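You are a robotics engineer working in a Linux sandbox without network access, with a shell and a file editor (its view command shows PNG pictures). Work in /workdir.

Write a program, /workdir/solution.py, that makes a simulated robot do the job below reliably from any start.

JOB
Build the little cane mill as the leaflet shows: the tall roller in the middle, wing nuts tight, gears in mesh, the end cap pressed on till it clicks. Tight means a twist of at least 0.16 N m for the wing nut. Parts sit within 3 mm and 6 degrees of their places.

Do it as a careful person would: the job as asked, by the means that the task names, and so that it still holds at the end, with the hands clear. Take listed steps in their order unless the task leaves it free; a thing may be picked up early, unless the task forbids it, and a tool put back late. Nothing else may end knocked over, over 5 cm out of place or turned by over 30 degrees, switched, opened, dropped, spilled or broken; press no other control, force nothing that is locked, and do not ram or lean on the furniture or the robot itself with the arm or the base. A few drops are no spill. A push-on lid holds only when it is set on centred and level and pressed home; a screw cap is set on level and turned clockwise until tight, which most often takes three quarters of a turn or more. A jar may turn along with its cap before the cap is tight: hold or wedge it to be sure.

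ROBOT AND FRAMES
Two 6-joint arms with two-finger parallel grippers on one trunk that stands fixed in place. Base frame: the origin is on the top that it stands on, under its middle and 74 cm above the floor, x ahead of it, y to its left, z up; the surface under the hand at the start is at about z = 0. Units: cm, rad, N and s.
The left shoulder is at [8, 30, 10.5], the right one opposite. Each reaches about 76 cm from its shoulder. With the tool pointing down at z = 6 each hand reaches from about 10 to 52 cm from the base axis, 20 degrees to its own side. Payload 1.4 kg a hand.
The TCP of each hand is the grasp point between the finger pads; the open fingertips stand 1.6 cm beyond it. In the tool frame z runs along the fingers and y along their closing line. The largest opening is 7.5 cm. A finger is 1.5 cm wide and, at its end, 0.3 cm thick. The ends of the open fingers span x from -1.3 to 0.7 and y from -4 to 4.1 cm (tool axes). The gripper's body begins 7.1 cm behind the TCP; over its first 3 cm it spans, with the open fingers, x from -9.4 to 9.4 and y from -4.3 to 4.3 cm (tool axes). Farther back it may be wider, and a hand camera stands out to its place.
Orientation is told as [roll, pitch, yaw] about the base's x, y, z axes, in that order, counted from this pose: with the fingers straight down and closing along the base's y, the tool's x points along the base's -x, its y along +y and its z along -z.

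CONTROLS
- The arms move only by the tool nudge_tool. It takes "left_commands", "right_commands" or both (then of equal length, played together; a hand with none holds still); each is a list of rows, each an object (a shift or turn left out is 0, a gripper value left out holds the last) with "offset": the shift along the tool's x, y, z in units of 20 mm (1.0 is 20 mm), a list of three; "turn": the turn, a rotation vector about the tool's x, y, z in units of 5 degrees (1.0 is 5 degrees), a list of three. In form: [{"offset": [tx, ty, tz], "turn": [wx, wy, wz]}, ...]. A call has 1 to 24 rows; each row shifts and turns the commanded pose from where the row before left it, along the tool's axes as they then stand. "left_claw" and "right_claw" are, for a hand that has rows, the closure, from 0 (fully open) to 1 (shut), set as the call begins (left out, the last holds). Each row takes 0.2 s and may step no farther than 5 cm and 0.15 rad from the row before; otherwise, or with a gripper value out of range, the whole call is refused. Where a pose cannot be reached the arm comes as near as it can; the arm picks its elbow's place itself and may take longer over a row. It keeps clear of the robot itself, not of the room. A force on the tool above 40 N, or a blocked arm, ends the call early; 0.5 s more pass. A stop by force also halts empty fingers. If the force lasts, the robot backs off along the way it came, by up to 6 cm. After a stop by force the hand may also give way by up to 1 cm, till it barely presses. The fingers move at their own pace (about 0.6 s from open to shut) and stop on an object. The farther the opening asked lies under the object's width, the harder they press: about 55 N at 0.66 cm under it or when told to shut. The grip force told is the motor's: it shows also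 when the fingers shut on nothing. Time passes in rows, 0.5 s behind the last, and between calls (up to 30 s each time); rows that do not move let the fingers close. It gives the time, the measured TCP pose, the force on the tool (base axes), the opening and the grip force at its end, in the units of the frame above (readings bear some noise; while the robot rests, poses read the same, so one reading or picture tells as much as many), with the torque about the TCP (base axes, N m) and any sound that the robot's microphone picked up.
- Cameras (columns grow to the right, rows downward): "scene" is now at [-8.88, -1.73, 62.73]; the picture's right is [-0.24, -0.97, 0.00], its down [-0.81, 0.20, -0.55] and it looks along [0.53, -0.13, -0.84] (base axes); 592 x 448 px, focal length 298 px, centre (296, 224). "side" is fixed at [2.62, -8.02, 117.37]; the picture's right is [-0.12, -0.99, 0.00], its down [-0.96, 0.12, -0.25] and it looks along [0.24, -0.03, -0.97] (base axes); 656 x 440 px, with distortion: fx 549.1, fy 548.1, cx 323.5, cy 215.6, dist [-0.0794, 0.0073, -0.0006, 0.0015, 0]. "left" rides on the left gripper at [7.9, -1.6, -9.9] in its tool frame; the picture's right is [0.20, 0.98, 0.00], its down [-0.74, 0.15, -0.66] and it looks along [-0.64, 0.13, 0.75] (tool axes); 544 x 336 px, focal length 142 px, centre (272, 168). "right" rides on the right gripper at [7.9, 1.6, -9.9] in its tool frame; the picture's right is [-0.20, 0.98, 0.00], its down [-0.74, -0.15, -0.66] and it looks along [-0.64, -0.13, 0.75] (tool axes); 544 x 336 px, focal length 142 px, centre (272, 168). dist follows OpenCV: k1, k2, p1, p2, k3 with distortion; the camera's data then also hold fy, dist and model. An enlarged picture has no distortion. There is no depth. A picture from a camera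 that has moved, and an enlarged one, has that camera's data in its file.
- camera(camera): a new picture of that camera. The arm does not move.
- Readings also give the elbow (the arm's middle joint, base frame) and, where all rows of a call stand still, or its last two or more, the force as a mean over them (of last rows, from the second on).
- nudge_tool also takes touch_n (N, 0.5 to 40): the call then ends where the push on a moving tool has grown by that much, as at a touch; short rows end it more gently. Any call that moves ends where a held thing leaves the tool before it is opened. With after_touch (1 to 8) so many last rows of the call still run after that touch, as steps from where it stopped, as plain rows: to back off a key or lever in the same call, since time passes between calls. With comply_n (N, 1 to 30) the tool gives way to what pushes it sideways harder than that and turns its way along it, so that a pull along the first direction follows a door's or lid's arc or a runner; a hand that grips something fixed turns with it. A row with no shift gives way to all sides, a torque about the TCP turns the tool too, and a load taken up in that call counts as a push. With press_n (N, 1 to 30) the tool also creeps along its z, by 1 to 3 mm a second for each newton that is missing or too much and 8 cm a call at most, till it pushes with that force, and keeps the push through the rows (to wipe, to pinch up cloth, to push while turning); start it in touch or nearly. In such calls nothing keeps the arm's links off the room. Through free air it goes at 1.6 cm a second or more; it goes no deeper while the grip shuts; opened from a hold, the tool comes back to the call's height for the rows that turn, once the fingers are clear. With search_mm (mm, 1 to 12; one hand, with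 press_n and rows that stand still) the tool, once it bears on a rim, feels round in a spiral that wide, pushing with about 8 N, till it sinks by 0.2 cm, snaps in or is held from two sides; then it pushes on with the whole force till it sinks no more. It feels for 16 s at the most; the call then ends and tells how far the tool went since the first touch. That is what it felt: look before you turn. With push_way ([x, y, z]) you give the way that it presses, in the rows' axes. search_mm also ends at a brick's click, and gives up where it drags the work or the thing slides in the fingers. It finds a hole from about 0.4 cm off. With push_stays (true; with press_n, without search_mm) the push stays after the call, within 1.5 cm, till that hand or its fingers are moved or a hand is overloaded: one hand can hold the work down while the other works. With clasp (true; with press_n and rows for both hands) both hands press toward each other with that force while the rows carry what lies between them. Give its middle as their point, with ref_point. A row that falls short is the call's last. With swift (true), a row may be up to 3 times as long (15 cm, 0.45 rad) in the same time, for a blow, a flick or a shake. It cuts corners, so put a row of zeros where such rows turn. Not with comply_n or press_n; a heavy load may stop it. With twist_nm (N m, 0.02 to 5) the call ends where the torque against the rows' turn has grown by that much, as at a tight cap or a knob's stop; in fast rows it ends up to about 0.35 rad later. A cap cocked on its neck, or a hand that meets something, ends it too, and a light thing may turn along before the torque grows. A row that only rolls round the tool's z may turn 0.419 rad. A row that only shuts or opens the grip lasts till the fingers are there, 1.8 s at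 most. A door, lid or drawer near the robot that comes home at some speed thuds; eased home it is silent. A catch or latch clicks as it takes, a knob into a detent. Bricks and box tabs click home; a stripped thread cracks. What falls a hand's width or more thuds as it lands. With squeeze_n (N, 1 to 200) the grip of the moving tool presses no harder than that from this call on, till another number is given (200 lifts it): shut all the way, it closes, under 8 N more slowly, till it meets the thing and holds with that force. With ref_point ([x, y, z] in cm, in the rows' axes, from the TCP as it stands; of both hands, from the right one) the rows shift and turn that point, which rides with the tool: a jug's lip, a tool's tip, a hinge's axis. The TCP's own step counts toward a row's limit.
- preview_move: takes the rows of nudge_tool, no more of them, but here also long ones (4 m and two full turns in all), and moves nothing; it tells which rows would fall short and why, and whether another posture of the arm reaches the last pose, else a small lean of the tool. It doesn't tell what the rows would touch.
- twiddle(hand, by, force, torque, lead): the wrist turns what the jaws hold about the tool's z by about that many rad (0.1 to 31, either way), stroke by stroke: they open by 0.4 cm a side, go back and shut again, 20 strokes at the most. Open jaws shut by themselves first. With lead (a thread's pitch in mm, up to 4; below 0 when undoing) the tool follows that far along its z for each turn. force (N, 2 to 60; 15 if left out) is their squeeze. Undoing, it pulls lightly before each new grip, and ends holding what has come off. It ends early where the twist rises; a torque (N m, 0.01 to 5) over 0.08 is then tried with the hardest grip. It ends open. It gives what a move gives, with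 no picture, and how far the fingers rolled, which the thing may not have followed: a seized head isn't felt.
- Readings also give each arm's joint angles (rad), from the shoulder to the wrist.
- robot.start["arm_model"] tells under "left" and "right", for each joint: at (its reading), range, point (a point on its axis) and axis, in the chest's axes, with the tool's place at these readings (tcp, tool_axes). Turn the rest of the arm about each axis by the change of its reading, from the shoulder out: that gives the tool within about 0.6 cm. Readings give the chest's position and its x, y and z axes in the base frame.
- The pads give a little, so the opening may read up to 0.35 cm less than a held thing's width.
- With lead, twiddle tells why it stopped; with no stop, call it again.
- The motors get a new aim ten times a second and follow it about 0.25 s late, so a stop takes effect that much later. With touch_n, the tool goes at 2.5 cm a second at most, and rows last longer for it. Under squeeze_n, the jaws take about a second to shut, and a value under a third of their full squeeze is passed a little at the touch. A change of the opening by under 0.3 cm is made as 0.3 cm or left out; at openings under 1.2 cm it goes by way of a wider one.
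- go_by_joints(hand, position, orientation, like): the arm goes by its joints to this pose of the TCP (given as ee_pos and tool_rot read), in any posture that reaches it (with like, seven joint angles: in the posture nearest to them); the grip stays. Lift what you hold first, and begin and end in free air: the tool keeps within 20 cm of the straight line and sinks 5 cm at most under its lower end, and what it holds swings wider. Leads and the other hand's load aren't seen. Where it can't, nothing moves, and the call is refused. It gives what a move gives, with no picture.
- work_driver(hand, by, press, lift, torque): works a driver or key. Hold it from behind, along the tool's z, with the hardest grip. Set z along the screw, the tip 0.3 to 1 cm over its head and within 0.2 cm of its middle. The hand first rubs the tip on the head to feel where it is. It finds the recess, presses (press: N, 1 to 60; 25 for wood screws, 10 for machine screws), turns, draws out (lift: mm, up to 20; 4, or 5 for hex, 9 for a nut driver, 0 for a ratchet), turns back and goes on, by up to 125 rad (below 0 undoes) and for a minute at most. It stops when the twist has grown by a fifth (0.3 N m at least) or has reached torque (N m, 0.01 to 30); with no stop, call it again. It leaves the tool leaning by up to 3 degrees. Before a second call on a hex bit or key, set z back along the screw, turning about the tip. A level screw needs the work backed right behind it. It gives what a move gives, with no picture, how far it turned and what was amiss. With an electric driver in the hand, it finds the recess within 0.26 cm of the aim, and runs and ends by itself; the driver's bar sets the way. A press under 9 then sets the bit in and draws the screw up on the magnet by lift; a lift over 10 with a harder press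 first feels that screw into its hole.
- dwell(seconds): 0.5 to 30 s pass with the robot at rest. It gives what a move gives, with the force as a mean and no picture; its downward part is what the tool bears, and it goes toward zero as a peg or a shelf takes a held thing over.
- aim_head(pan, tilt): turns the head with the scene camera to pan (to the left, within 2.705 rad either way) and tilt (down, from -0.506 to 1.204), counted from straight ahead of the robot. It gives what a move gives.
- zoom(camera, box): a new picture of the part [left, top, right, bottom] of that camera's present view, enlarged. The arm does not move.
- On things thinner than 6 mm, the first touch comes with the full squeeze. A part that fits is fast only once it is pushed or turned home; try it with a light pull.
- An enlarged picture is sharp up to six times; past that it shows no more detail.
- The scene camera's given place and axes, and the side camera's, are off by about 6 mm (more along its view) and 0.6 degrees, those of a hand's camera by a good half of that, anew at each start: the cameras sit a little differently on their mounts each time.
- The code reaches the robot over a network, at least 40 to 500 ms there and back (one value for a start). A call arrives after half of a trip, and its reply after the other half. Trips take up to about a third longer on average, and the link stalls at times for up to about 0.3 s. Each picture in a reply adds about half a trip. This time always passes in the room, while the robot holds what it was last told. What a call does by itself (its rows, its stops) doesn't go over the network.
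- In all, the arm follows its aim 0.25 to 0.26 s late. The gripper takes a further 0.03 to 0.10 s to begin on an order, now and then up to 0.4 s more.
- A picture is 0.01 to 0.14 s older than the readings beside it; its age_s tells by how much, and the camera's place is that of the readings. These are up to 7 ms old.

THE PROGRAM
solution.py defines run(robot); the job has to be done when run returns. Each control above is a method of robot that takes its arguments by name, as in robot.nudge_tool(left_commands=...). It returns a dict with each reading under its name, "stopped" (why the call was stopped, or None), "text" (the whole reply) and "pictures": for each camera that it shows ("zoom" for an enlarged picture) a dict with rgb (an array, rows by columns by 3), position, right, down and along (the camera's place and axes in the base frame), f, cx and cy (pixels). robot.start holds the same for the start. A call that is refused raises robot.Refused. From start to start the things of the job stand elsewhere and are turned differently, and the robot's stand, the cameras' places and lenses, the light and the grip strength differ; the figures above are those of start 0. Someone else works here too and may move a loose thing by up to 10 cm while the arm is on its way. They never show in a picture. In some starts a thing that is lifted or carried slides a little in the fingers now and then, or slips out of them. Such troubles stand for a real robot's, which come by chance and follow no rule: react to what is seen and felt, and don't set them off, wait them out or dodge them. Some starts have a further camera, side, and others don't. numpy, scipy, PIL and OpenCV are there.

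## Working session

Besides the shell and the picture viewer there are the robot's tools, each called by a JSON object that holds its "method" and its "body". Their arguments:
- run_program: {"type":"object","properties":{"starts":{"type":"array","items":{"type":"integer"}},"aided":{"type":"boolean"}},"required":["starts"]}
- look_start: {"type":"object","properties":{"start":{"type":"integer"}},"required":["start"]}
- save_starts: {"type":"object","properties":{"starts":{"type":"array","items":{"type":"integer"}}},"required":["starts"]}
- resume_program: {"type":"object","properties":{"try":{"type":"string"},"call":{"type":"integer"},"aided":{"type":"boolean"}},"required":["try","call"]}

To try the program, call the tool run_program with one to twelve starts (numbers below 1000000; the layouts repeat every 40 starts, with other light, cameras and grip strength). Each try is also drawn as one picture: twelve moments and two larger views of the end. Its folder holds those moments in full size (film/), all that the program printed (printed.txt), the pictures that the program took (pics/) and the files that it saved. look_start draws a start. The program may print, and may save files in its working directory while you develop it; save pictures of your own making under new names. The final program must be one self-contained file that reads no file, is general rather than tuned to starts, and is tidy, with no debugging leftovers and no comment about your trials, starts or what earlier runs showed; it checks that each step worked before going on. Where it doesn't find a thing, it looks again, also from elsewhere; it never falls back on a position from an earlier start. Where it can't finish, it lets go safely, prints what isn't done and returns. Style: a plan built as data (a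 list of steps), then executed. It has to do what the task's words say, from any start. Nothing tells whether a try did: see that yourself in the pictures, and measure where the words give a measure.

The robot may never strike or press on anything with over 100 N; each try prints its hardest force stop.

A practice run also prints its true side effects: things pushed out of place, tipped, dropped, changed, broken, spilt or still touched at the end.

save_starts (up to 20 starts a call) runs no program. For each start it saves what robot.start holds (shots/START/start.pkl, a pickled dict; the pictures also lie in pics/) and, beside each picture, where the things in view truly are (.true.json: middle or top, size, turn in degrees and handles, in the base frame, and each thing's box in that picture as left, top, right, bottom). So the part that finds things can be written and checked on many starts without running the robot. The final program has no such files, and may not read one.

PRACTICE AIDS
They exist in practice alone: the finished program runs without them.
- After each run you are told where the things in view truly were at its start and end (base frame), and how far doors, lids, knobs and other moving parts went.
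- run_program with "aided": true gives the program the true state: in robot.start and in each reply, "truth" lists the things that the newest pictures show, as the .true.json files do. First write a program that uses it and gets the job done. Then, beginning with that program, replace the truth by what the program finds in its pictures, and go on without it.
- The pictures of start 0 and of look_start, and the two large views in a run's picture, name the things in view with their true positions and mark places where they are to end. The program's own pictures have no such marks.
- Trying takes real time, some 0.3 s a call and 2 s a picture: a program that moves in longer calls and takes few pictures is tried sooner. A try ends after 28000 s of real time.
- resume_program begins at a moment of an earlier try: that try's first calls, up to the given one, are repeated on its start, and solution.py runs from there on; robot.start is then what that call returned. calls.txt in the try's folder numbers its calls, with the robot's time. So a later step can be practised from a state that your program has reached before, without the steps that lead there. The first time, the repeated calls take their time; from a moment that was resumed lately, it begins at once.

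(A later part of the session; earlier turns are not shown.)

```bash
cd /workdir && cat src/k_build.py src/i_steps.py
```

```text
# ---------------------------------------------------------------- building the mill

ATTEMPTS = 6


def arc(start, end, step):
    """Angles from start to end, closer together at both ends."""
    count = math.ceil(abs(end - start) / step) + 1
    speed = np.minimum(np.minimum(np.arange(count) + 1, np.arange(count, 0, -1)) / 2, 1)
    return start + (end - start) * np.cumsum(speed) / speed.sum()


def sits_right(T, seat):
    return gap(T, seat)[0] < 0.45 and angle_between(T[:3, 2], Z) < 7 * DEG


class Builder(Hands):
    """The skills that the plan's steps name."""

    def seat_of(self, step):
        return self.world.mill @ pose(step.seat, rot(Z * step.heading * DEG))

    def fetch(self, step, goals):
        """Get a part for the step into a hand, gripped so that it can go to one of the goals, and bring it over that."""
        for _ in range(12):
            parts = self.world.loose(step.kind)
            if not parts:
                raise Trouble(f"no {step.kind.name} is in sight")
            in_the_way = [p for p in parts if np.linalg.norm(p.T[:2, 3] - goals[0].T[:2, 3]) < 2.0]
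            route = (cheapest(Route(self.world, part, goals) for part in in_the_way or parts)
                     or cheapest(route for part in parts for route in clearing_routes(self.world, part)))
            if route: say("route", step.name, route.arm.side, "%.1f" % route.cost, route.part.middle, "tilt %.0f" % (route.part.tilt / DEG), "w %.2f" % route.width, "lean %.0f" % (angle_between((route.start @ route.grip)[:3, 2], -Z) / DEG), route.grip[:3, 3])  # DEV
            if not route:
                self.shove(parts)
            elif self.pick_up(route):
                if in_the_way:
                    self.rise(route.arm)
                spot, T = self.carry(route)
                if spot in goals:
                    checkpoint(self, "over", step, route.arm.side, spot, T)  # DEV
                    return route.arm, spot, T
                self.set_down(route.arm, spot, T)
        raise Trouble(f"the {step.kind.name} can't be gripped the right way")

    def leave(self, arm, seat):
        """Let the held part go in its seat, and see that it sits there."""
        part = arm.held
        self.let_go(arm)
        part.T = seat
        seen = self.sight_seated(arm, part)
        say("TRUE", truths(part.kind.name.split()[-1]))  # DEV
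        if seen is not None and not sits_right(seen, seat):
            part.T = seen
            raise Trouble(f"the {part.kind.name} doesn't sit right")
        part.T = part.seat = seat if seen is None else seat @ spin(rotvec(inv(seat) @ seen)[2])

    def set_on(self, step, most):
        """Fetch a round part and lower it into its seat. Returns the arm, which still holds it, and the seat."""
        top = step.ledges[0] + HOVER
        arm, _, seat = self.fetch(step, [Spot(self.seat_of(step), 24, ((0, 0), (top / 2, 0), (top, 0)), socket=True)])
        return arm, self.put_in(arm, seat, step.ledges, most=most)

    def slip_on(self, step):
        self.leave(*self.set_on(step, step.push))

    def press_on(self, step):
        """Set the cap on and press ever harder till it clicks."""
        clicks = self.link.clicks
        arm, seat = self.set_on(step, 6.0)
        for force in np.arange(6.0, step.push + 1, 3.0):
            if self.link.clicks == clicks:
                reply = arm.reach(shifted(seat, -0.2 * Z) @ inv(arm.in_hand), force=force, step=0.3)
                say("   press %.0f" % force, self.height_over(arm, seat), reply[arm.side + "_ft_force"], extra(reply))  # DEV
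        if self.link.clicks == clicks:
            raise Trouble("the end cap doesn't click")
        self.leave(arm, seat)

    def over_shaft(self, seat, roller, height):
        """The seat, moved to where the roller's shaft is seen at that height."""
        along = height - roller.seat[2, 3]
        return lambda: shifted(seat, (apply(roller.T, Z * along) - seat[:3, 3]) * (1, 1, 0))

    def lay_bridge(self, step):
        """Thread the bridge on the tall shaft, then on the other shafts and the studs."""
        pause, top = 3.7, step.ledges[0] + HOVER
        arm, spot, seat = self.fetch(step, [
            Spot(self.seat_of(step), 2, ((0, 0), (pause, 0), (pause, turn * DEG), (top, turn * DEG)), socket=True, cost=abs(turn) / 30)
            for turn in range(-60, 61, 15)])
        rollers, halfway = self.world.seated(KING_ROLLER, SIDE_ROLLER), station(seat, *spot.way[-2])
        on_king = self.over_shaft(halfway, self.world.seated_at(seat, KING_ROLLER), 15.5)
        self.put_in(arm, halfway, np.subtract(step.ledges[:2], pause), rollers, on_king, firm=0.0)
        self.leave(arm, self.put_in(arm, seat, step.ledges[2:], rollers, twist=0.5 * DEG))

    def screw_on(self, step):
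        """Set a wing nut on its stud's thread and give it a first turn."""
        half = 30 * DEG
        way = ((0, -half), (0, half), (step.ledges[0] + HOVER, half))
        arm, _, thread = self.fetch(step, [Spot(self.seat_of(step), 24, way, socket=True)])
        self.put_in(arm, thread @ spin(half), step.ledges)
        arm.reach(*[thread @ spin(turn) @ inv(arm.in_hand) for turn in arc(half, -half, 0.1)], force=3.0)
        self.leave(arm, thread @ spin(-half))

    def tighten(self, step):
        """Turn a wing nut down stroke by stroke, gripping two flats of its body or the tips of its wings."""
        seat = self.seat_of(step)
        nut = self.world.seated_at(seat, NUT)
        arm, grip, first, last = widest_sweep(self.world, seat, nut)
        height, wings = nut.T[2, 3] - seat[2, 3], heading((inv(seat) @ nut.T)[:3, 0])

        def at(bearing):
            return station(seat, max(height, 0.0), bearing) @ grip

        def bearing_now():
            middle = (first + last) / 2
            return middle + wrap(heading((inv(seat) @ arm.tool @ inv(grip))[:3, 0]) - middle)

        def next_grip():
            return max((first - (first - wings - offset * DEG) % math.pi, offset * DEG) for offset in (22.5, 90, -22.5))

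        self.travel(arm, shifted(at(next_grip()[0]), 1.2 * Z), NUT_OPENING)
        seen = self.sight_seated(arm, nut, 6.0)
        if seen is not None:
            wings = heading((inv(seat) @ seen)[:3, 0])
        for stroke in range(36):
            start, offset = next_grip()
            arm.sweep([at(bearing) for bearing in arc(bearing_now(), start, 0.3)], NUT_OPENING, swift=True)
            arm.settle(at(start), 0.2, 1)
            reply = arm.sweep([at(bearing) for bearing in arc(start, last, 0.3 if height > 0.1 else 0.16)], 0.0, swift=True, twist_nm=0.25)
            if arm.opening < 1.2:
                raise Trouble("the fingers missed the wing nut")
            while (reply["stopped"] or reply[arm.side + "_torque"][2] > 0.22) and bearing_now() > last:
                say("  stop", extra(reply), reply[arm.side + "_torque"], "%.0f" % (bearing_now() / DEG))  # DEV
                reply = arm.glide(at(bearing_now() - 6 * DEG))
                if reply[arm.side + "_torque"][2] > TIGHT:
                    break
            height -= (start - bearing_now()) * THREAD_PITCH / (2 * math.pi)
            wings = bearing_now() - offset
            nut.T = nut.seat = station(seat, max(height, 0.0), wings)
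            say("stroke %.0f..%.0f w %.2f h %.2f" % (start / DEG, bearing_now() / DEG, arm.opening, height), reply[arm.side + "_torque"], extra(reply))  # DEV
            if reply[arm.side + "_torque"][2] > TIGHT:
                arm.glide(arm.tool)
                arm.set_opening(NUT_OPENING)
                arm.glide(shifted(arm.tool, Z * 1.6))
                nut.T = nut.seat = station(seat, 0.0, wings)
                seen = self.sight_seated(arm, nut, 6.0)
                say("TRUE", truths("nut"))  # DEV
                if seen is not None and seen[2, 3] > seat[2, 3] + 0.3:
                    raise Trouble("the wing nut is stuck short of the bridge")
                nut.tight = True
                return
        raise Trouble("the wing nut doesn't get tight")

    def key_on(self, step):
        """Slide a gear or the crank on the flats of its shaft, and turn it to its heading before any teeth meet."""
        seat, top = self.seat_of(step), step.ledges[0] + HOVER
        roller = self.world.seated_at(seat, KING_ROLLER, SIDE_ROLLER)
        for arm in self.world.arms.values():
            self.park(arm)
        roller.detail = SHAFT_SHAPES[roller.kind.name]
        flats = self.eyes.find_turn(roller, roller.detail, 60) + (30 * DEG if step.kind is CRANK else 0)
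        turn, pause = wrap(flats - step.heading * DEG, 60 * DEG), 0.0
        if roller.kind is SIDE_ROLLER:
            neighbour = self.eyes.find_turn(self.world.seated_at(self.world.mill, GEAR), GEAR.shape, 30)
            meshing, pause = wrap(turn + neighbour, 30 * DEG), step.ledges[1]
            seat, turn = seat @ spin(turn - meshing), meshing
        way = ((0, 0), (pause, -HEX_PLAY), (pause, HEX_PLAY), (pause, turn), (top, turn - 0.2), (top, turn + 0.2), (top, turn))
        sixths = range(-2, 4) if step.kind is CRANK else [0]
        goals = [Spot(seat @ spin(k * 60 * DEG), step.kind.turns, way, socket=True, cost=12.0 * (k != 0)) for k in sixths]
        arm, _, seat = self.fetch(step, goals)
        ledges = [ledge - pause for ledge in step.ledges if ledge > pause]
        aim = self.over_shaft(station(seat, pause, turn), roller, seat[2, 3] + step.ledges[0])
        entered = self.put_in(arm, aim(), ledges, [roller], aim, most=step.push, twist=9 * DEG, firm=0.0)
        seat = pose([*entered[:2, 3], seat[2, 3]], seat[:3, :3])
        beyond = -math.copysign(HEX_PLAY, turn)
        arm.reach(*[station(seat, pause + 0.1, angle) @ inv(arm.in_hand) for angle in (*arc(turn, beyond, 0.1), beyond / 2, 0.0)])
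        outward = 0.02 * (seat - self.world.mill)[:3, 3] * (1, 1, 0)
        if self.lower(arm, shifted(seat, outward), step.ledges, step.push, twist=5 * DEG) > 0.3:
            raise Trouble(f"the {step.kind.name} doesn't go down")
        roller.T = roller.seat = roller.seat @ spin(-turn)
        roller.detail = None
        self.leave(arm, seat)

    # ---- keeping track

    def get_ready(self):
        self.clear_the_view()
        self.eyes.find_mill()
        tiles = self.eyes.tiles()
        self.eyes.find_bystanders(tiles)
        self.eyes.survey(tiles, self.eyes.shoot_fixed)
        self.look_past_arms([1])
        checkpoint(self, "surveyed")  # DEV
        for arm in self.world.arms.values():
            self.calibrate(arm)
        self.look_closely(KINDS)
        self.eyes.sort_rollers()

    def free_hands(self):
        """Put down what the hands hold, and take them out of the way."""
        for arm in self.world.arms.values():
            if not arm.held and arm.opening < NUT_OPENING - 0.5 and self.world.arm_clearance(arm, arm.q[None], NUT_OPENING)[0] > 0:
                arm.set_opening(NUT_OPENING)
            self.rise(arm)
            if arm.held:
                self.put_aside(arm)
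        for arm in self.world.arms.values():
            self.park(arm)

    def put_aside(self, arm):
        """Lay the held part down in a free place, or else back where it was taken from."""
        home = Spot(arm.held.home, 1, cost=1.0)
        spots, home.rest = way_stations(self.world, arm.held) + [home], home
        spot, T = best_spot(self.world, arm, arm.held, inv(arm.in_hand), arm.held_width, spots, np.zeros(len(spots))) or (home, home.T)
        self.travel(arm, station(T, *spot.way[-1]) @ inv(arm.in_hand))
        self.set_down(arm, spot, T)

    def check_work(self, spread=0.3):
        """See that the mill holds all that has been put in. A part that two looks don't find there is lost."""
        for part in self.eyes.check_mill(spread):
            arm = self.look_down_on(part.middle)
            if arm and self.eyes.is_absent(part, self.eyes.close_ups(arm)(part.middle, 2 * part.kind.shape.radius + 6)):
                self.world.lose(part)
                raise Trouble(f"the {part.kind.name} is no longer in its place")

    def look_in_seat(self, step):
        """A part that got out of the fingers over its seat may be on its way in, or in it."""
        seat, world = self.seat_of(step), self.world
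        lost = [p for p in world.lost if p.kind is step.kind and np.linalg.norm((p.T - seat)[:2, 3]) < 3]
        arm = self.look_down_on(seat[:3, 3]) if lost and world.missing([step.kind]) else None
        if arm:
            views, turn = self.eyes.close_ups(arm)(seat[:3, 3], 2 * step.kind.shape.radius + 8), rotvec(inv(seat) @ lost[-1].T)[2]
            fits = [fit_part(step.kind, views, station(seat, height, turn + more * DEG), world.covers())
                    for height in (0, *step.ledges) for more in (0, -15, 15, -35, 35)]
            fit, T = max(fits, key=lambda pair: pair[0].score)
            say("in seat? %.2f" % fit.score, (inv(seat) @ T)[:3, 3], rotvec(inv(seat) @ T) / DEG)  # DEV
            if fit.score > CLEAR + 0.05:
                world.parts.append(Part(step.kind, T, T if sits_right(T, seat) else None))

    def take_stock(self, step):
        self.check_work(1.0)
        self.eyes.check_parts()
        self.look_in_seat(step)
        self.look_past_arms([0, 1])
        self.look_closely([step.kind])
        self.eyes.sort_rollers()

    def is_done(self, step):
        """Whether the step's seat is filled, and, for a nut that is to be tightened, whether that was felt."""
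        there = [p for p in self.world.seated(step.kind) if np.linalg.norm((p.seat - self.seat_of(step))[:2, 3]) < 1.5]
        return bool(there) and (step.skill != "tighten" or there[0].tight)

    def to_do(self):
        return [step for step in PLAN if not self.is_done(step)]

    def is_open(self, step):
        """Whether nothing that is built in stands over the step's seat."""
        seat = self.seat_of(step)[:3, 3]
        over = [(p.kind.solid, p.T) for p in self.world.seated() if p.seat[2, 3] > seat[2] + 0.1 and p.kind is not step.kind]
        return World.distance_to(seat + np.outer(np.arange(0, 18, 0.5), Z), over).min() > 0.3

    def work(self):
        """Do the plan's steps in their order. Where one goes wrong, clear up, look again and go on from there."""
        failures, shaken, step = dict.fromkeys(PLAN, 0), False, PLAN[0]
        while shaken or self.to_do():
            step = (self.to_do() or [step])[0]
            checkpoint(self, "step", step)  # DEV
            if not self.is_open(step):
                raise Trouble(f"the way to the {step.kind.name}'s seat is closed")
            try:
                if shaken:
                    self.free_hands()
                    self.take_stock(step)
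                else:
                    getattr(self, step.skill)(step)
                    self.check_work()
                shaken = False
            except Exception as mishap:
                say("TROUBLE", mishap, "" if isinstance(mishap, Trouble) else traceback.format_exc())  # DEV
                failures[step], shaken = failures[step] + 1, True
                if failures[step] == ATTEMPTS:
                    raise

    def withdraw(self):
        """End with empty hands, clear of the work."""
        try:
            self.free_hands()
        except Exception:
            for arm in self.world.arms.values():
                arm.set_opening(OPEN)


def run(robot):
    builder = Builder(robot)
    try:
        builder.get_ready()
        builder.work()
        print("The mill is built.")
    except Exception as mishap:
        say("GAVE UP", traceback.format_exc())  # DEV
        print(f"Stopped: {mishap}. Not done: {'; '.join(step.name for step in builder.to_do())}.")
    builder.withdraw()


# ---------------------------------------------------------------- the plan


@dataclass(eq=False)
class Step:
    """What to do with a part: its seat on the foot, the heights over the seat at which it may catch
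    on its way down, its heading there (degrees) and the most force (N) that it is pushed with."""
    name: str
    skill: str
    kind: Kind
    seat: tuple
    ledges: tuple = ()
    heading: float = 0.0
    push: float = 12.0


PLAN = [
    Step("put in the middle bush", "slip_on", BUSH, (0, 0, 1.1), (1.4,)),
    Step("put in the right bush", "slip_on", BUSH, (0, -5, 1.1), (1.4,)),
    Step("put in the left bush", "slip_on", BUSH, (0, 5, 1.1), (1.4,)),
    Step("put in the tall roller", "slip_on", KING_ROLLER, (0, 0, 1.4), (2.0,)),
    Step("put in the right roller", "slip_on", SIDE_ROLLER, (0, -5, 1.4), (2.0,)),
    Step("put in the left roller", "slip_on", SIDE_ROLLER, (0, 5, 1.4), (2.0,)),
    Step("put on the right spacer", "slip_on", SPACER, (0, -10.8, 2.55), (10.35,)),
    Step("put on the left spacer", "slip_on", SPACER, (0, 10.8, 2.55), (10.35,)),
    Step("put on the bridge", "lay_bridge", BRIDGE, (0, 0, 10.05), (6.45, 5.55, 3.15, 2.85)),
    Step("start the right wing nut", "screw_on", NUT, (0, -10.8, 11.9), (1.0,)),
    Step("tighten the right wing nut", "tighten", NUT, (0, -10.8, 11.1)),
    Step("start the left wing nut", "screw_on", NUT, (0, 10.8, 11.9), (1.0,)),
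    Step("tighten the left wing nut", "tighten", NUT, (0, 10.8, 11.1)),
    Step("put on the middle gear", "key_on", GEAR, (0, 0, 11.1), (5.4, 4.5)),
    Step("mesh the right gear", "key_on", GEAR, (0, -5, 11.1), (2.1, 1.2), 15),
    Step("mesh the left gear", "key_on", GEAR, (0, 5, 11.1), (2.1, 1.2), 15),
    Step("put on the crank", "key_on", CRANK, (0, 0, 13.5), (3.0, 2.1), 30, 6.0),
    Step("press on the end cap", "press_on", CAP, (0, 0, 15.6), (0.9,), push=33.0),
]
HOVER = 1.0
THREAD_PITCH, TIGHT = 0.125, 0.34
```

```bash
cd /workdir && cat src/h_plan.py
```

```text
# ---------------------------------------------------------------- choosing grips and ways

APPROACH = 4.0
REGRASP_COST = 4.0
LEAST_PLAY = 0.6
NUT_OPENING, SHOVE_OPENING = 5.3, 1.3


@dataclass(eq=False)
class Spot:
    """A pose in which a part is picked up or let go, good as well after each 1/turns of a turn round its axis.
    Its way from there is told as (height, turn) pairs. Let go there, it comes to lie at `rest`."""
    T: np.ndarray
    turns: int
    way: tuple = ((0.0, 0.0), (3.0, 0.0))
    rest: object = None
    cost: float = 0.0
    socket: bool = False

    def poses(self):
        return self.T @ np.array([spin(2 * math.pi * k / self.turns) for k in range(self.turns)])


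@dataclass
class Grips:
    """Poses of the tool in a part's frame, with the part's width there and a cost for each."""
    poses: np.ndarray
    widths: np.ndarray
    costs: np.ndarray


def station(T, height, turn=0.0):
    return pose(Z * height) @ T @ spin(turn)


def hidden_share(kind, grip, width):
    """How much of a gripped part's edges the fingers hide from the hand's camera."""
    eye = apply(grip, np.mean(list(CAMERA_BOX.values()), 0))
    return covered(kind.shape.edges_from(eye, 4)[0], eye, hand_covers(grip, width)).mean()


@lru_cache(maxsize=None)
def grips_of(kind):
    found = []
    for hold in kind.holds:
        balls = hand_balls("right", hold.width + 0.3), hand_balls("left", hold.width + 0.3)
        balls = np.vstack([np.vstack(balls) - (0, 0, back, 0) for back in (0, 1, 2, 3)])
        for bearing, lean in itertools.product(hold.headings, range(-175, 180, 5) if kind.turns < 24 else range(-170, 181, 10)):
            y = rot(Z * bearing * DEG) @ X
            R = frame((0, 0, 0), rot(y * lean * DEG) @ -Z, y)[:3, :3]
            for depth, cost in ((1.35, 0.9), (1.1, 0.4), (0.7, 0.1), (0.2, 0.0)):
                G = pose(hold.point - R @ (0.3 * depth - 0.45, 0, depth), R)
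                if (kind.solid.distance(apply(G, balls[:, :3])) - balls[:, 3]).min() > 0.08:
                    found.append((G, hold.width, hold.cost + cost + 4.0 * max(hidden_share(kind, G, hold.width) - 0.5, 0)))
    return Grips(*(np.array(column) for column in zip(*found)))


def levelled(kind, T):
    """The same pose of a round part, turned so that its x axis is level."""
    if kind.turns < 24 or math.hypot(T[2, 0], T[2, 1]) < 0.05:
        return T
    return T @ spin(math.atan2(-T[2, 0], T[2, 1]))


def strain(world, arm, stations, openings, without=()):
    """What it costs to take the tool through each column of poses (stations, n, 4, 4); infinite where it can't be."""
    q, room = arm.joints(stations)
    room, costs = room.min(0), np.full(len(openings), np.inf)
    for opening in np.unique(openings[room > 0.07]):
        some = np.flatnonzero((openings == opening) & (room > 0.07))
        some = some[world.clearance(stations[0, some], hand_balls(arm.side, opening), []) > 0.1]
        gaps = np.full(len(some), 1.0)
        for at in q:
            gaps = np.minimum(gaps, world.arm_clearance(arm, at[some], opening, without, reach=1.0))
            some, gaps = some[gaps > 0.1], gaps[gaps > 0.1]
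        costs[some] = 0.15 / gaps + 0.1 / room[some]
    return costs


def rate(world, arm, part, spot, grips):
    """For each grip, what it costs to have it at a spot, and the part's pose there at that cost."""
    places = spot.poses()
    up = (places[:, None] @ grips.poses).reshape(-1, 4, 4)[:, 2]
    widths, costs = np.tile(grips.widths, len(places)), np.full(len(up), np.inf)
    hanging = (widths > 1.2) | (part.kind.colour != "steel") | (spot.T[2, 2] > 0.9)
    alive = (up[:, 2] < 0.2) & (abs(up[:, 1]) < 0.6) & hanging
    stations = [(station(places, *point)[:, None] @ grips.poses).reshape(-1, 4, 4)[alive] for point in spot.way]
    stations = np.array(stations + [stations[0] @ pose(-Z * APPROACH)])
    costs[alive] = strain(world, arm, stations, np.round(widths[alive] + LEAST_PLAY, 1), [part])
    looking_away = np.maximum(up @ arm.mount[:, 2] + 0.45, 0)
    shaky = np.tile(np.maximum(grips.costs - 2.0, 0), len(places))
    costs = costs + 1.5 * up[:, 1] ** 2 + 0.5 * (1 + up[:, 2]) + spot.socket * (2.5 * (1 + up[:, 2]) + 5.0 * (looking_away + shaky))
    costs = costs.reshape(len(places), -1)
    return costs.min(0) + spot.cost, places[costs.argmin(0)]


def fingertip_at(point, lean):
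    """The tool's pose with its fingertips on a point, closing along y and leaning that far toward x."""
    R = frame((0, 0, 0), rot(Y * -lean) @ -Z, Y)[:3, :3]
    return pose(point - R @ FINGERTIP, R)


def widest_sweep(world, seat, nut):
    """The arm and the grip that can turn a nut on its stud the farthest, and from which bearing to which."""
    bearings, options = np.arange(0, 360, 4) * DEG, []
    for arm, lean in itertools.product(world.arms.values(), np.arange(5, 41, 5) * DEG):
        grip = fingertip_at(0.55 * Z, lean)
        stations = np.array([[station(seat, height, bearing) @ grip for bearing in bearings] for height in (0, 1.6)])
        costs = sum(strain(world, arm, stations, np.full(len(bearings), opening), [nut]) for opening in (1.8, NUT_OPENING))
        runs, _ = ndimage.label(np.tile(costs < np.inf, 2))
        if runs.any():
            run = np.flatnonzero(runs == 1 + np.bincount(runs[runs > 0] - 1).argmax()) * 4 * DEG
            spare = max(np.ptp(run) - 184 * DEG, 0) / 2
            options.append((min(np.ptp(run), 184 * DEG) + 0.2 * spare - 0.5 * lean, arm, grip, run[-1] - spare, run[0] + spare))
    if not options:
        raise Trouble("no hand can turn the wing nut")
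    return max(options, key=lambda option: option[0])[1:]


def free_places(world, part):
    """Places on the board or the table with room to lay a part down and take it again."""
    xy, solids = area_grid(2.0).reshape(-1, 2), world.solids([part]) + world.stand
    x0, x1, y0, y1 = BOARD
    beyond = np.maximum(np.maximum(x0 - xy[:, 0], xy[:, 0] - x1), np.maximum(y0 - xy[:, 1], xy[:, 1] - y1))
    room = np.min([World.distance_to(np.column_stack([xy, ground(xy) + z]), solids, 10.0) for z in (0.5, 3.0)], 0)
    usable = (room > 3.2) & (abs(beyond) > 3.5) & (xy[:, 0] > -19) & (xy[:, 0] < 28) & (abs(xy[:, 1]) < 46)
    reaches = [np.linalg.norm(xy - apply(arm.stand, ARM_BASE[arm.side])[:2], axis=1) for arm in world.arms.values()]
    places = []
    for reach in reaches + [np.maximum(*reaches)]:
        merit = np.minimum(room, 5.0 + part.kind.shape.radius / 2) - 0.2 * abs(reach - 30) - 1.0 * (beyond > 0)
        merit[~usable] = -np.inf
        for _ in range(3):
            if merit.max() > -np.inf:
                places.append(xy[merit.argmax()])
                merit[np.linalg.norm(xy - places[-1], axis=1) < 8] = -np.inf
    return np.unique(places, axis=0)


def way_stations(world, part):
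    """Spots where a part can be let go to be taken anew."""
    kind, spots, solids = part.kind, [], world.solids([part]) + world.stand
    for xy in free_places(world, part):
        rests = {}
        for bearing, (let_go, rest) in itertools.product(range(0, 360, 30), kind.lays):
            on_end = let_go % 180 == 0
            if on_end and bearing >= (360 // kind.turns if kind.turns < 6 else 1):
                continue
            T = resting(kind, rot(Z * bearing * DEG) @ rot(X * let_go * DEG), xy)
            skin = apply(T, kind.skin)
            low = skin[:, 2] < skin[:, 2].min() + 0.5
            if np.ptp(ground(skin[low])) > 0 or skin[:, 2].min() > ground(xy) + 0.05 or World.distance_to(skin, solids).min() < 0.9:
                continue
            spot = Spot(T, kind.turns if on_end else 2, cost=0.04 * abs(let_go - rest) + 0.5 * (rest % 180 > 0))
            key = (rest, bearing if rest % 180 or on_end else 0)
            spot.rest = rests.setdefault(key, spot) if let_go == rest else rests.get(key)
            if spot.rest:
                spots.append(spot)
    if kind.colour == "steel":
        for xy in HOLDERS:
            if World.distance_to(np.array([(*xy, 5.0)]), world.solids([part], False), 9.0)[0] > 2.8:
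                spots.append(Spot(pose((*xy, 0.1)), 24, socket=True, cost=0.5))
                spots[-1].rest = spots[-1]
    return spots


class Route:
    """How to get a part to one of some goals: in one grip if that is easy, else by way of other spots."""

    def __init__(self, world, part, goals):
        self.world, self.part, self.grips = world, part, grips_of(part.kind)
        part.T = levelled(part.kind, part.T)
        start = Spot(part.T, part.kind.turns)
        self.spots, self.onward = list(goals), np.zeros(len(goals))
        take, poses = self._rate(start)
        for side, tool in part.misses:
            turn = np.trace((poses @ np.tile(self.grips.poses, (2, 1, 1)))[:, :3, :3] @ tool[:3, :3].T, axis1=1, axis2=2)
            take = take + 3.0 * (turn > 2.85) * np.repeat([arm == side for arm in world.arms], len(self.grips.costs))
        take = take + np.tile(self.grips.costs, 2)
        put = np.array([self._rate(goal)[0] for goal in goals])
        if take.min() < np.inf and (take + put).min() > REGRASP_COST + 2.0:
            put = self._add_stations(put)
        total = take + (put + self.onward[:, None]).min(0)
        best = int(total.argmin())
        self.cost, self.arm = total[best], list(world.arms.values())[best // len(self.grips.costs)]
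        self.grip, self.width = self.grips.poses[best % len(self.grips.costs)], self.grips.widths[best % len(self.grips.costs)]
        self.start, self.planned = poses[best], self._planned_spot(put[:, best], best)

    def _planned_spot(self, costs, best):
        spot = self.spots[int((costs + self.onward).argmin())]
        return spot, self._rate(spot)[1][best]

    def _rate(self, spot):
        rated = [rate(self.world, arm, self.part, spot, self.grips) for arm in self.world.arms.values()]
        return [np.concatenate(column) for column in zip(*rated)]

    def _add_stations(self, put):
        goals, stations = len(self.spots), way_stations(self.world, self.part)
        self.spots += stations
        put = np.vstack([put] + [self._rate(spot)[0] for spot in stations])
        take = put[[self.spots.index(spot.rest) for spot in stations]] + np.tile(self.grips.costs, 2) + REGRASP_COST
        self.onward = np.r_[self.onward, np.full(len(stations), np.inf)]
        for _ in range(4):
            self.onward[goals:] = (take + (put + self.onward[:, None]).min(0)).min(1)
        return put

    def next_spot(self, grip):
        """Where to take the part, now that it is gripped so, and its pose there."""
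        found = best_spot(self.world, self.arm, self.part, grip, self.width, self.spots, self.onward)
        if not found and not alike(grip, self.grip):
            raise Trouble(f"the {self.part.kind.name} has shifted in the fingers")
        return found or self.planned


def taking_costs(world, part):
    return np.concatenate([rate(world, arm, part, Spot(part.T, part.kind.turns), grips_of(part.kind))[0] for arm in world.arms.values()])


def taking_cost(world, part, others):
    """What the easiest grip on a part costs, if of the loose parts only it and these others were there."""
    return taking_costs(world.with_parts(world.seated() + [part, *others]), part).min()


def clearing_routes(world, part):
    """Routes that take aside the loose parts which keep the hands from this one."""
    kept, hindering = [], []
    if taking_cost(world, part, kept) == np.inf:
        return
    for other in sorted(set(world.loose()) - {part}, key=lambda p: -np.linalg.norm(p.middle - part.middle)):
        (kept if taking_cost(world, part, kept + [other]) < np.inf else hindering).append(other)
    for other in hindering:
        spots = [spot for spot in way_stations(world, other) if gap(spot.T, other.T)[0] > 4]
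        for spot in spots:
            spot.cost += REGRASP_COST * (spot.rest.T[2, 2] < 0.9) + 2 * taking_cost(world, part, kept + [Part(other.kind, spot.rest.T)])
        if any(spot.cost < np.inf for spot in spots):
            yield Route(world, other, [spot for spot in spots if spot.cost < np.inf])


def shoves(world, part):
    """Pushes with the fingertips that slide a part, as (how easy it may then be to grip, arm, part, tool's start, move)."""
    kind, skin = part.kind, apply(part.T, part.kind.skin)
    rest = world.with_parts([other for other in world.parts if other is not part])
    stances = [(0, 180), (15, 180), (38, 0), *itertools.product((0, 20, 38), (90, -90))]
    stances = np.array([spin(turn * DEG) @ fingertip_at(0.55 * Z, lean * DEG) for lean, turn in stances])
    openings = np.full(len(stances), SHOVE_OPENING)
    for bearing, far in itertools.product(np.arange(0, 360, 30) * DEG, (2.5, 5.0)):
        way = rot(Z * bearing) @ X
        if world.distance(np.linspace(skin, skin + way * (far + 0.5), 8).reshape(-1, 3) + 0.3 * Z, rest.solids() + world.stand).min() < -0.1:
            continue
        behind = part.middle + way * (((skin - part.middle) @ way).min() - 1.4)
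        tools, move = pose([*behind[:2], ground(part.middle)]) @ spin(bearing) @ stances, way * (far + 0.8)
        costs = np.array([strain(world, arm, np.array([tools, pose(3 * Z) @ tools]), openings)
                          + strain(rest, arm, np.array([pose(move * share) @ tools for share in (0.33, 0.67, 1)]), openings)
                          for arm in world.arms.values()])
        if costs.min() < np.inf:
            outcomes = [resting(kind, rot(Z * turn * DEG) @ part.T[:3, :3], part.middle + far * way) for turn in (0, 0, -25, 25, -50, 50)]
            ease = np.mean([np.log1p(np.isfinite(taking_costs(rest, Part(kind, T))).sum()) for T in outcomes])
            side, stance = np.unravel_index(costs.argmin(), costs.shape)
            yield ease - 0.1 * costs.min(), list(world.arms.values())[side], part, tools[stance], move


def cheapest(routes):
    return min((route for route in routes if route.cost < np.inf), key=lambda route: route.cost, default=None)


def best_spot(world, arm, part, grip, width, spots, onward):
    """Where to let a part go, as it is gripped: the spot and the part's pose there, or None."""
    grips, best = Grips(grip[None], np.array([width]), np.zeros(1)), (np.inf, None)
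    for index in np.argsort(onward):
        if onward[index] < best[0]:
            cost, poses = rate(world, arm, part, spots[index], grips)
            best = min(best, (cost[0] + onward[index], (spots[index], poses[0])), key=lambda option: option[0])
    return best[1]
```

```bash
cd /workdir && cat src/g_eyes.py
```

```text
# ---------------------------------------------------------------- telling the parts in pictures

HUES = {"red": (-16, 10), "bronze": (12, 41), "yellow": (43, 85)}


def ramp(x, zero, one):
    return np.clip((x - zero) / (one - zero), 0, 1)


def grey_of(rgb):
    """The colour that grey things have in a picture."""
    pixels = rgb[::3, ::3, :3].reshape(-1, 3).astype(np.float32)
    dull = pixels[np.ptp(pixels, axis=1) < 0.4 * pixels.max(1)]
    return np.maximum(np.median(dull if len(dull) else pixels, 0), 20)


def colour_share(view, colour):
    """How much each pixel looks like that colour, from 0 to 1."""
    balanced = cv2.GaussianBlur(view.rgb.astype(np.float32), (0, 0), 0.8) / view.grey
    hue, vividness, light = cv2.split(cv2.cvtColor(balanced.astype(np.float32), cv2.COLOR_RGB2HSV))
    if colour == "black":
        return ramp(light, 0.8, 0.5) * ramp(vividness * light, 0.25, 0.15)
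    hue, (low, high) = (hue + 60) % 360 - 60, HUES[colour]
    return ramp(vividness, 0.3, 0.5) * ramp(light, 0.08, 0.2) * ramp(hue, low - 4, low + 4) * ramp(hue, high + 4, high - 4)


def edge_field(view, blur, known, margin=2):
    """At each pixel, twice the angle of the edge there, as a vector as long as the edge is clear,
    and whether anything but the known solids may show there."""
    image = view.level(max(0.7, 0.4 * blur))
    gx, gy = (cv2.Sobel(image, cv2.CV_32F, dx, 1 - dx, scale=max(1.0, 0.4 * blur) / 8) for dx in (1, 0))
    xx, yy, xy = (cv2.transform(product, np.ones((1, 3))) for product in (gx * gx, gy * gy, gx * gy))
    power = xx + yy + (0.9 + 0.014 * image[..., 0]) ** 2
    shows = ~silhouette(view, known, 2) & ~silhouette(view, view.covers, margin)
    return cv2.GaussianBlur(np.dstack([xx - yy, 2 * xy, power]) * (shows / power)[..., None], (0, 0), blur)


def silhouette(view, solids, grow=0):
    mask = np.zeros(view.rgb.shape[:2], np.uint8)
    for shape, T in solids:
        M = inv(view.C) @ T
        for hull in shape.hulls:
            seen = apply(M, hull)
            if seen[:, 2].max() > 1:
                corners = np.clip(view.pixels(seen), -9000, 9000).round().astype(np.int32)
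                cv2.fillConvexPoly(mask, cv2.convexHull(corners), 1)
    return (cv2.dilate(mask, np.ones((2 * grow + 1,) * 2, np.uint8)) if grow else mask) > 0


def sample(image, uv):
    return cv2.remap(image.astype(np.float32, copy=False), uv.astype(np.float32), None, cv2.INTER_LINEAR)


def match(view, field, shape, T, offsets):
    """How well a shape's edges agree with an edge field at T moved by each offset, the share of them that may show,
    and their length."""
    sighting = Sighting(view, shape, [T], most=90, pitch=0.25 * view.scale(T[:3, 3]))
    _, uv, normals, _ = sighting.trace(False)
    if len(uv) < 8:
        return np.zeros(len(offsets)), np.zeros(len(offsets)), 0.0
    middle = apply(T, shape.centre)
    uv, shifts = uv.astype(np.float32), (view.project(middle + offsets) - view.project(middle)).astype(np.float32)
    got = cv2.remap(field, shifts[:, :1] + uv[:, 0], shifts[:, 1:] + uv[:, 1], cv2.INTER_NEAREST)
    weights = np.zeros((len(uv), 3, 2), np.float32)
    weights[:, 0, 0], weights[:, 1, 0], weights[:, 2, 1] = normals[:, 0] ** 2 - normals[:, 1] ** 2, 2 * normals.prod(1), 1
    return *(got.reshape(len(offsets), -1) @ weights.reshape(-1, 2) / len(uv)).T, sighting.length


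def orientations(kind):
    """The ways in which a part may lie, in steps that shift its ends by a few mm."""
    step = min(0.5 / kind.shape.radius, 25 * DEG)

    def steps(span, size):
        return np.linspace(0, span, max(1, round(span / size)), endpoint=False)

    rolls = steps(2 * math.pi / kind.turns, min(step, 10 * DEG if kind is GEAR else 1)) if kind.turns < 24 else [0.0]
    return [rot(Z * azimuth) @ rot(Y * tilt * DEG) @ rot(Z * (roll - azimuth)) for tilt in kind.tilts
            for azimuth in steps(2 * math.pi * (tilt % 180 > 0), step / max(math.sin(tilt * DEG), 0.3))
            for roll in (rolls[:3] if kind is GEAR else rolls)]


def guesses(kind, views, point, reach, known, count=5):
    """The poses near a point at which a part's edges best agree with the views."""
    fields = [edge_field(view, 0.09 * view.scale(point), known) for view in views]
    line = np.arange(-reach, reach + 0.01, 0.1 + 0.03 * reach)
    grid = np.stack(np.meshgrid(line, line), -1).reshape(-1, 2)
    grid = grid[np.linalg.norm(grid, axis=1) <= reach]
    grids = [grid @ view.C[:3, :2].T for view in views]
    found = []
    for R in orientations(kind):
        T = resting(kind, R, point)
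        middle, merit = apply(T, kind.middle), 0.0
        A, b = np.diag([0.001, 0.001, 0.03]), np.zeros(3)
        sights = []
        for view, field, offsets in zip(views, fields, grids):
            agreement, _, length = match(view, field, kind.pattern, T, offsets)
            if agreement.max() > 0.12:
                best = offsets[agreement.argmax()]
                ray = unit(middle + best - view.C[:3, 3])
                across = np.eye(3) - np.outer(ray, ray)
                A, b = A + across, b + across @ best
                merit += (agreement.max() - 0.12) * length
                sights.append((across, best, length))
        shift = np.linalg.solve(A, b)
        merit -= sum(0.1 * length * min(np.linalg.norm(across @ (shift - best)) / 0.3, 2) ** 2
                     for across, best, length in sights)
        found.append((merit, shifted(T, shift)))
    kept = []
    for _, T in sorted(found, key=lambda pair: -pair[0]):
        if len(kept) < count and all(unlikeness(kind, T, other) > 0.4 for other in kept):
            kept.append(T)
    return kept


def unlikeness(kind, A, B):
    """By how much (cm) two poses of a part differ in the room that they take."""
    return float(kind.shape.distance(apply(inv(A) @ B, kind.skin)).max())


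def evidence(kind, fit, T, others):
    """How much of the pictures a fitted part explains."""
    total = sum((support - 0.22) * s.length for support, s in zip(fit.support, fit.sightings))
    if kind.colour in HUES or kind.colour == "black":
        for view in (s.view for s in fit.sightings):
            inside = silhouette(view, [(kind.shape, T)]) & ~silhouette(view, others + view.covers)
            total += 1.5 * (colour_share(view, kind.colour)[inside] - 0.4).sum() / view.scale(T[:3, 3]) ** 2
    return total


def fit_part(kind, views, T, covers, shift=0.25, turn=None, scales=(1.0, 0.3, 0.0)):
    turn = min(8.0, 20.0 / kind.shape.radius) if turn is None else turn
    unknown = Unknown(T, shift, turn, about=apply(T, kind.middle))
    cameras = {view: [Unknown(view.C, 0.2, 0.001)] for view in views if view.camera in ARM_BASE and len(views) > 1}
    sightings = [Sighting(view, kind.shape, [unknown], cameras.get(view), covers, 300) for view in views]
    fit = Fit(sightings, sum(cameras.values(), [unknown]))
    return fit.run(scales), unknown.T


def identify(world, kinds, views, point, reach):
    """The part near a point that best explains the views, with the fit's score and the evidence for it."""
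    covers, known, tried = world.covers(), world.solids(fixtures=False), []
    rigid = known + [solid for solid in world.bystanders if solid[0] is LEAFLET_SHAPE]
    for kind in kinds:
        for T in guesses(kind, views, point, reach, known):
            fit, T = fit_part(kind, views, T, covers)
            skin = apply(T, kind.skin)
            amiss = max(-world.distance(skin, rigid).min(), world.distance(skin, world.solids()).min())
            tried.append((evidence(kind, fit, T, covers) - 15 * max(amiss - 0.4, 0), fit.score, Part(kind, T)))
    return max(tried, key=lambda entry: entry[0])


# ---------------------------------------------------------------- the cameras

AREA = (-28.0, 36.0, -56.0, 58.0)
SEARCHES = [[BRIDGE, CRANK], [BUSH, NUT], [CAP], [KING_ROLLER, SIDE_ROLLER], [GEAR], [SPACER]]


class Eyes:
    def __init__(self, link, world):
        self.link, self.world, self.lenses = link, world, link.robot.start["pictures"]
        self.fixes = {camera: np.eye(4) for camera in self.lenses if camera not in world.arms}
        self.greys = {}

    def place(self, camera):
        if camera in self.fixes:
            return self.fixes[camera] @ camera_pose(self.lenses[camera])
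        return self.world.arms[camera].camera_at(self.world.arms[camera].q)

    def shoot(self, camera, point, height):
        """An enlarged picture that spans about so many cm from top to bottom round a point."""
        lens, C = self.lenses[camera], self.place(camera)
        size, seen = np.array(lens["rgb"].shape[1::-1]), apply(inv(C), point)
        depth = max(seen[2], 1.0)
        flat = seen[:2] / depth
        k1, k2 = lens["dist"][:2] if lens.get("dist") is not None else (0.0, 0.0)
        middle = lens["f"] * flat * (1 + k1 * (flat @ flat) + k2 * (flat @ flat) ** 2) + (lens["cx"], lens["cy"])
        half = size / 2 * np.clip(height * lens["f"] / depth / size[1], 1 / 6, 0.98)
        middle = np.clip(middle, half, size - half)
        picture = self.link.call("zoom", camera=camera, box=[*(middle - half), *(middle + half)])["pictures"]["zoom"]
        if camera not in self.greys or height > 30:
            self.greys[camera] = grey_of(picture["rgb"])
        covers = [cover for arm in self.world.arms.values() for cover in arm.covers(camera != arm.side)]
        return View(picture, C, camera, covers, self.greys[camera])

    def shoot_fixed(self, point, height):
        return [self.shoot(camera, point, height) for camera in self.fixes]

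    def close_ups(self, arm):
        """A function that takes pictures of a point with this hand's camera and the fixed ones."""
        return lambda point, height: [self.shoot(arm.side, point, height)] + self.shoot_fixed(point, height)

    def find_mill(self):
        """Set the world frame on the mill's foot, and put the fixed cameras right by it."""
        view = self.shoot("scene", np.array([33.0, -10.0, 2.0]), 90.0)
        xy = np.stack(np.meshgrid(np.arange(10, 62, 0.25), np.arange(-55, 45, 0.25), indexing="ij"), -1)
        red = sample(colour_share(view, "red"), view.project(np.dstack([xy, 0 * xy[..., 0] + 2.7]))) > 0.5
        red = cv2.morphologyEx(ndimage.binary_fill_holes(red).astype(np.uint8), cv2.MORPH_OPEN, np.ones((26, 26), np.uint8))
        labels, count = ndimage.label(red)
        if not count:
            raise Trouble("the mill's foot is not in sight")
        patch = xy[labels == 1 + np.bincount(labels[red > 0] - 1).argmax()]
        long_way = np.linalg.eigh(np.cov(patch.T))[1][:, 1]
        guess = pose([*patch.mean(0), -TABLE], rot(Z * wrap(heading(long_way) - math.pi / 2, math.pi)))
        for camera in list(self.fixes):
            tiles = [self.shoot(camera, apply(guess, (4, y, 2)), 47.0) for y in (36, -35, 0)]
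            mill, (score, _) = max(((T, (fit.score, fit)) for T, fit in (self._fit_mill(tiles, guess, k) for k in (1, 1.7))),
                                   key=lambda entry: entry[1][0])
            self.fixes[camera] = inv(mill)
            if score < 0.28:
                del self.fixes[camera]
        if not self.fixes:
            raise Trouble("the mill's foot can't be made out")
        mills = [inv(fix) for fix in self.fixes.values()]
        mill = pose(np.mean([T[:3, 3] for T in mills], 0), rot(Z * np.mean([heading(T[:3, 0]) for T in mills])))
        mill[2, 3] = -TABLE
        self.world.set_stand(inv(mill))

    @staticmethod
    def _fit_mill(tiles, guess, spread):
        mill = Unknown(guess, 1.0 * spread, [0.8, 0.8, 1.5 * spread])
        sightings = [Sighting(view, shape, [mill], most=400) for view in tiles for shape in (FOOT_SHAPE, BOARD_SHAPE)]
        fit = Fit(sightings, [mill]).run((1.0, 0.5, 0.2, 0.05, 0.0))
        return mill.T, fit

    def check_mill(self, spread=0.3):
        """See whether the foot has shifted on the board. Returns the parts in it that don't show where they should."""
        world = self.world
        mill = Unknown(world.mill, [spread, spread, 0.01], [0.01, 0.01, 4 * spread])
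        covers, views = world.solids(fixtures=False), self.shoot_fixed(world.mill[:3, 3] + 4 * Z, 28.0)
        fit = Fit([Sighting(view, FOOT_SHAPE, [mill], covers=covers) for view in views], [mill]).run((1.0, 0.5, 0.2, 0.0, 0.0))
        far, turn = gap(mill.T, world.mill)
        say("mill %.2f" % fit.score, fit.counts, mill.T[:3, 3], "%.2f" % (heading(mill.T[:3, 0]) / DEG))  # DEV
        if fit.score > 0.3 and sum(fit.counts) > 150 and far + 10 * turn > 0.2:
            world.move_mill(mill.T)
        return [part for part in world.seated() if self.is_absent(part, views)]

    def is_absent(self, part, views):
        fit, T = fit_part(part.kind, views, part.T, self.world.covers([part]), 0.15, 2.0)
        if part.seat is None or fit.score < 0.35 and sum(fit.counts) > 60: say("   still", part.kind.name, "%.2f" % fit.score, fit.counts, apply(T, part.kind.middle) - part.middle)  # DEV
        return sum(fit.counts) > 60 and fit.score < 0.3

    def find_turn(self, part, shape, period):
        """See how a seated part is turned, by a shape on it that repeats after so many degrees."""
        views, covers = self.shoot_fixed(apply(part.seat, shape.centre), 8.0), self.world.covers([part])
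        tried = []
        for turn in range(-period // 2, period // 2, period // 6):
            place = Unknown(part.seat @ spin(turn * DEG), [0.1, 0.1, 0.04], [0.01, 0.01, period / 15])
            cameras = [Unknown(view.C, 0.05, 0.001) for view in views]
            fit = Fit([Sighting(view, shape, [place], [camera], covers, pitch=1.0) for view, camera in zip(views, cameras)],
                      [place] + cameras).run((1.0, 0.3, 0.0, 0.0))
            tried.append((fit.score, rotvec(inv(part.seat) @ place.T)[2], fit))
        score, turn, fit = max(tried, key=lambda entry: entry[0])
        part.T = part.seat = part.seat @ spin(turn)
        say("turn", part.kind.name, ["%.0f:%.2f" % (t[1] / DEG, t[0]) for t in tried], "-> %.1f" % (wrap(heading(part.T[:3, 0]), 60 * DEG) / DEG), fit.counts)  # DEV
        show("turn", fit)  # DEV
        return heading((inv(self.world.mill) @ part.T)[:3, 0])

    def check_parts(self):
        """Look again at the loose parts, and forget those that aren't where they were."""
        for part in self.world.loose():
            if self.is_absent(part, self.shoot_fixed(part.middle, 2 * part.kind.shape.radius + 6)):
                self.world.lose(part)

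    def tiles(self):
        return [view for x in (-10.0, 14.0) for y in (37, -35, 1) for view in self.shoot_fixed(np.array([x, y, 2.0]), 48.0)]

    def find_bystanders(self, tiles):
        """The leaflet and the cloth, which the arms keep clear of."""
        views = self.shoot_fixed(np.array([28.0, 0.0, 10.0]), 50.0)
        fits = []
        for x in (21.0, 24.0):
            stand = Unknown(pose((x, 0, TABLE)), [2.0, 3.0, 0.05], [0.1, 0.1, 4.0])
            fit = Fit([Sighting(view, LEAFLET_SHAPE, [stand]) for view in views], [stand]).run((1.0, 0.5, 0.2, 0.05, 0.0))
            fits.append((fit.score, stand.T))
        score, T = max(fits, key=lambda pair: pair[0])
        self.world.bystanders.append((LEAFLET_SHAPE, T))
        xy = area_grid(0.5, 10.0)
        yellow = self._cue(tiles, lambda view: colour_share(view, "yellow"), xy, 2.5, [])
        labels, count = ndimage.label(ndimage.binary_opening(yellow > 0.4, iterations=3))
        for patch in (xy[labels == label] for label in range(1, count + 1)):
            if len(patch) > 150:
                centre = cv2.minEnclosingCircle(patch.astype(np.float32))[0]
                self.world.bystanders.append((heap_shape(0.5 + 0.5 * math.sqrt(len(patch) / math.pi)), pose((*centre, TABLE))))
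        return score

    def _cue(self, views, paint, xy, height, known):
        """What the views' paint shows at that height over each place, leaving out what is known."""
        pts = np.dstack([xy, ground(xy) + height])
        total, weight = 0.0, 1e-6
        for view in views:
            uv = view.project(pts)
            seen = view.inside(uv) & (sample(silhouette(view, view.covers, 12), uv) < 0.5)
            total = total + seen * sample(paint(view) * ~silhouette(view, known, 2), uv)
            weight = weight + seen
        return total / weight

    def _template_cue(self, views, kind, xy):
        """For each place, how well the best of a few poses of a part agrees with the views, and its height."""
        solids = self.world.solids()
        known = self.world.solids(fixtures=False) + [(FOOT_SHAPE, self.world.mill), (RIM_SHAPE, np.eye(4))]
        fields = [edge_field(view, 0.16 * view.scale(np.zeros(3)), known, 25) for view in views]
        girth = kind.shape.half[0]
        best, heights = np.zeros(xy.shape[:2]), np.zeros(xy.shape[:2])
        turns = [np.eye(3)] + [rot(Z * azimuth * DEG) @ rot(Y * 90 * DEG) for azimuth in range(0, 180, 20)]
        for i, j in itertools.product(range(0, xy.shape[0], 40), range(0, xy.shape[1], 40)):
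            patch, cells = xy[i:i + 40, j:j + 40], np.s_[i:i + 40, j:j + 40]
            centre = np.array([*patch.mean((0, 1)), 0.0])
            offsets = np.dstack([patch, ground(patch)]).reshape(-1, 3) - centre
            pairs = nearest_views(views, fields, centre)
            for R in turns if pairs else ():
                height = -((kind.skin - kind.middle) @ R[2]).min()
                T = pose(centre + Z * height - R @ kind.middle, R)
                agreement, share = np.transpose([match(view, field, kind.pattern, T, offsets)[:2] for view, field in pairs], (1, 0, 2))
                each = agreement / np.sqrt(np.maximum(share, 0.3))
                core = apply(T, kind.middle + np.outer((-1, 1), Z) * (3.0 - girth))[:, None] + offsets
                fits = World.distance_to(core.reshape(-1, 3), solids).reshape(2, -1).min(0) > girth - 1.2
                got = (fits * (each.mean(0) + each.max(0)) / 2).reshape(patch.shape[:2])
                heights[cells] = np.where(got > best[cells], height, heights[cells])
                best[cells] = np.maximum(got, best[cells])
        return best, heights

    def candidates(self, views, kind):
        """Points where the views seem to show such a part that isn't known yet, the likeliest first."""
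        xy, height = area_grid(0.3), 1.2
        if kind.colour in ("steel", "grey"):
            cue, height = self._template_cue(views, kind, xy)
            least = 0.15
        else:
            in_tray = kind.colour != "red" and any(part.kind.colour == kind.colour for part in self.world.lost)
            known = [solid for solid in self.world.solids() if not in_tray or solid[0] is not FOOT_SHAPE] + [(RIM_SHAPE, np.eye(4))]
            blur, least = {"red": (4.0, 0.04), "black": (1.3, 0.4)}.get(kind.colour, (0.7, 0.06))
            cue = self._cue(views, lambda view: colour_share(view, kind.colour), xy, height, known)
            cue = ndimage.gaussian_filter(cue, blur / 0.3)
        peaks = (cue == ndimage.maximum_filter(cue, 11)) & (cue > least)
        pts = np.dstack([xy, ground(xy) + height])[peaks][np.argsort(-cue[peaks])]
        return pts[self.world.distance(pts, self.world.solids()) > 0.4]

    def name_part(self, kinds, close_up, point):
        """Look for a missing part at a point. If one is clearly there, it is known from now on; if a hint of one, it is a lead."""
        size = max(kind.shape.radius for kind in kinds)
        worth, score, part = identify(self.world, self.world.missing(kinds), close_up(point, 2 * size + 6), point, 1.2 + 0.25 * size)
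        say("  ", point, part.kind.name, "score %.2f worth %.1f" % (score, worth), part.middle, "%.0f" % (part.tilt / DEG))  # DEV
        if score > 0.36 and worth > 9:
            self.world.parts.append(part)
            return True
        if score > 0.26 and worth > 4:
            self.world.leads.append((worth, part))
        return False

    def sort_rollers(self):
        """Of the loose rollers, the one that shows the most of a long shaft is the tall one."""
        world, readings = self.world, []
        rollers = world.loose(KING_ROLLER) + world.loose(SIDE_ROLLER)
        for roller in rollers if world.loose(KING_ROLLER) and len(rollers) == 3 else ():
            views, covers = self.shoot_fixed(apply(roller.T, 7 * Z), 24.0), world.covers([roller])
            ends = [roller.T, roller.T @ pose(10.5 * Z, rot(X * math.pi))][:1 + (roller.tilt > 45 * DEG)]
            best = {}
            for kind in (KING_ROLLER, SIDE_ROLLER):
                fits = [fit_part(kind, views, T, covers, 0.15, 2.0) for T in ends]
                best[kind] = max(((evidence(kind, fit, T, covers), T) for fit, T in fits), key=lambda pair: pair[0])
            readings.append((best[KING_ROLLER][0] - best[SIDE_ROLLER][0], roller, best))
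        for rank, (_, roller, best) in enumerate(sorted(readings, key=lambda reading: -reading[0])):
            say("sort", roller.kind.name, roller.middle, ["%.1f" % v[0] for v in best.values()])  # DEV
            roller.kind = SIDE_ROLLER if rank else KING_ROLLER
            roller.T = best[roller.kind][1]

    def survey(self, views, close_up):
        """Find the parts that aren't known yet; close_up(point, height) gives views of a point."""
        for kinds in SEARCHES:
            checked, points = [], None
            while self.world.missing(kinds) and len(checked) < 13:
                if points is None:
                    points = list(self.candidates(views, kinds[-1]))
                points = [p for p in points if all(np.linalg.norm(p - q) > 1.5 for q in checked)]
                if not points:
                    break
                checked.append(points[0])
                if self.name_part(kinds, close_up, points[0]):
                    points = None


def area_grid(pitch, margin=0.0):
    x0, x1, y0, y1 = AREA
    return np.stack(np.meshgrid(np.arange(x0, x1 + margin, pitch), np.arange(y0, y1, pitch), indexing="ij"), -1)


def nearest_views(views, fields, point):
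    """For each camera, the view that has the point nearest to its middle, with its field."""
    best = {}
    for view, field in zip(views, fields):
        off = np.abs(view.project(np.array(point)) / view.size - 0.5).max()
        if off < best.get(view.camera, (0.55,))[0]:
            best[view.camera] = (off, view, field)
    return [entry[1:] for entry in best.values()]
```

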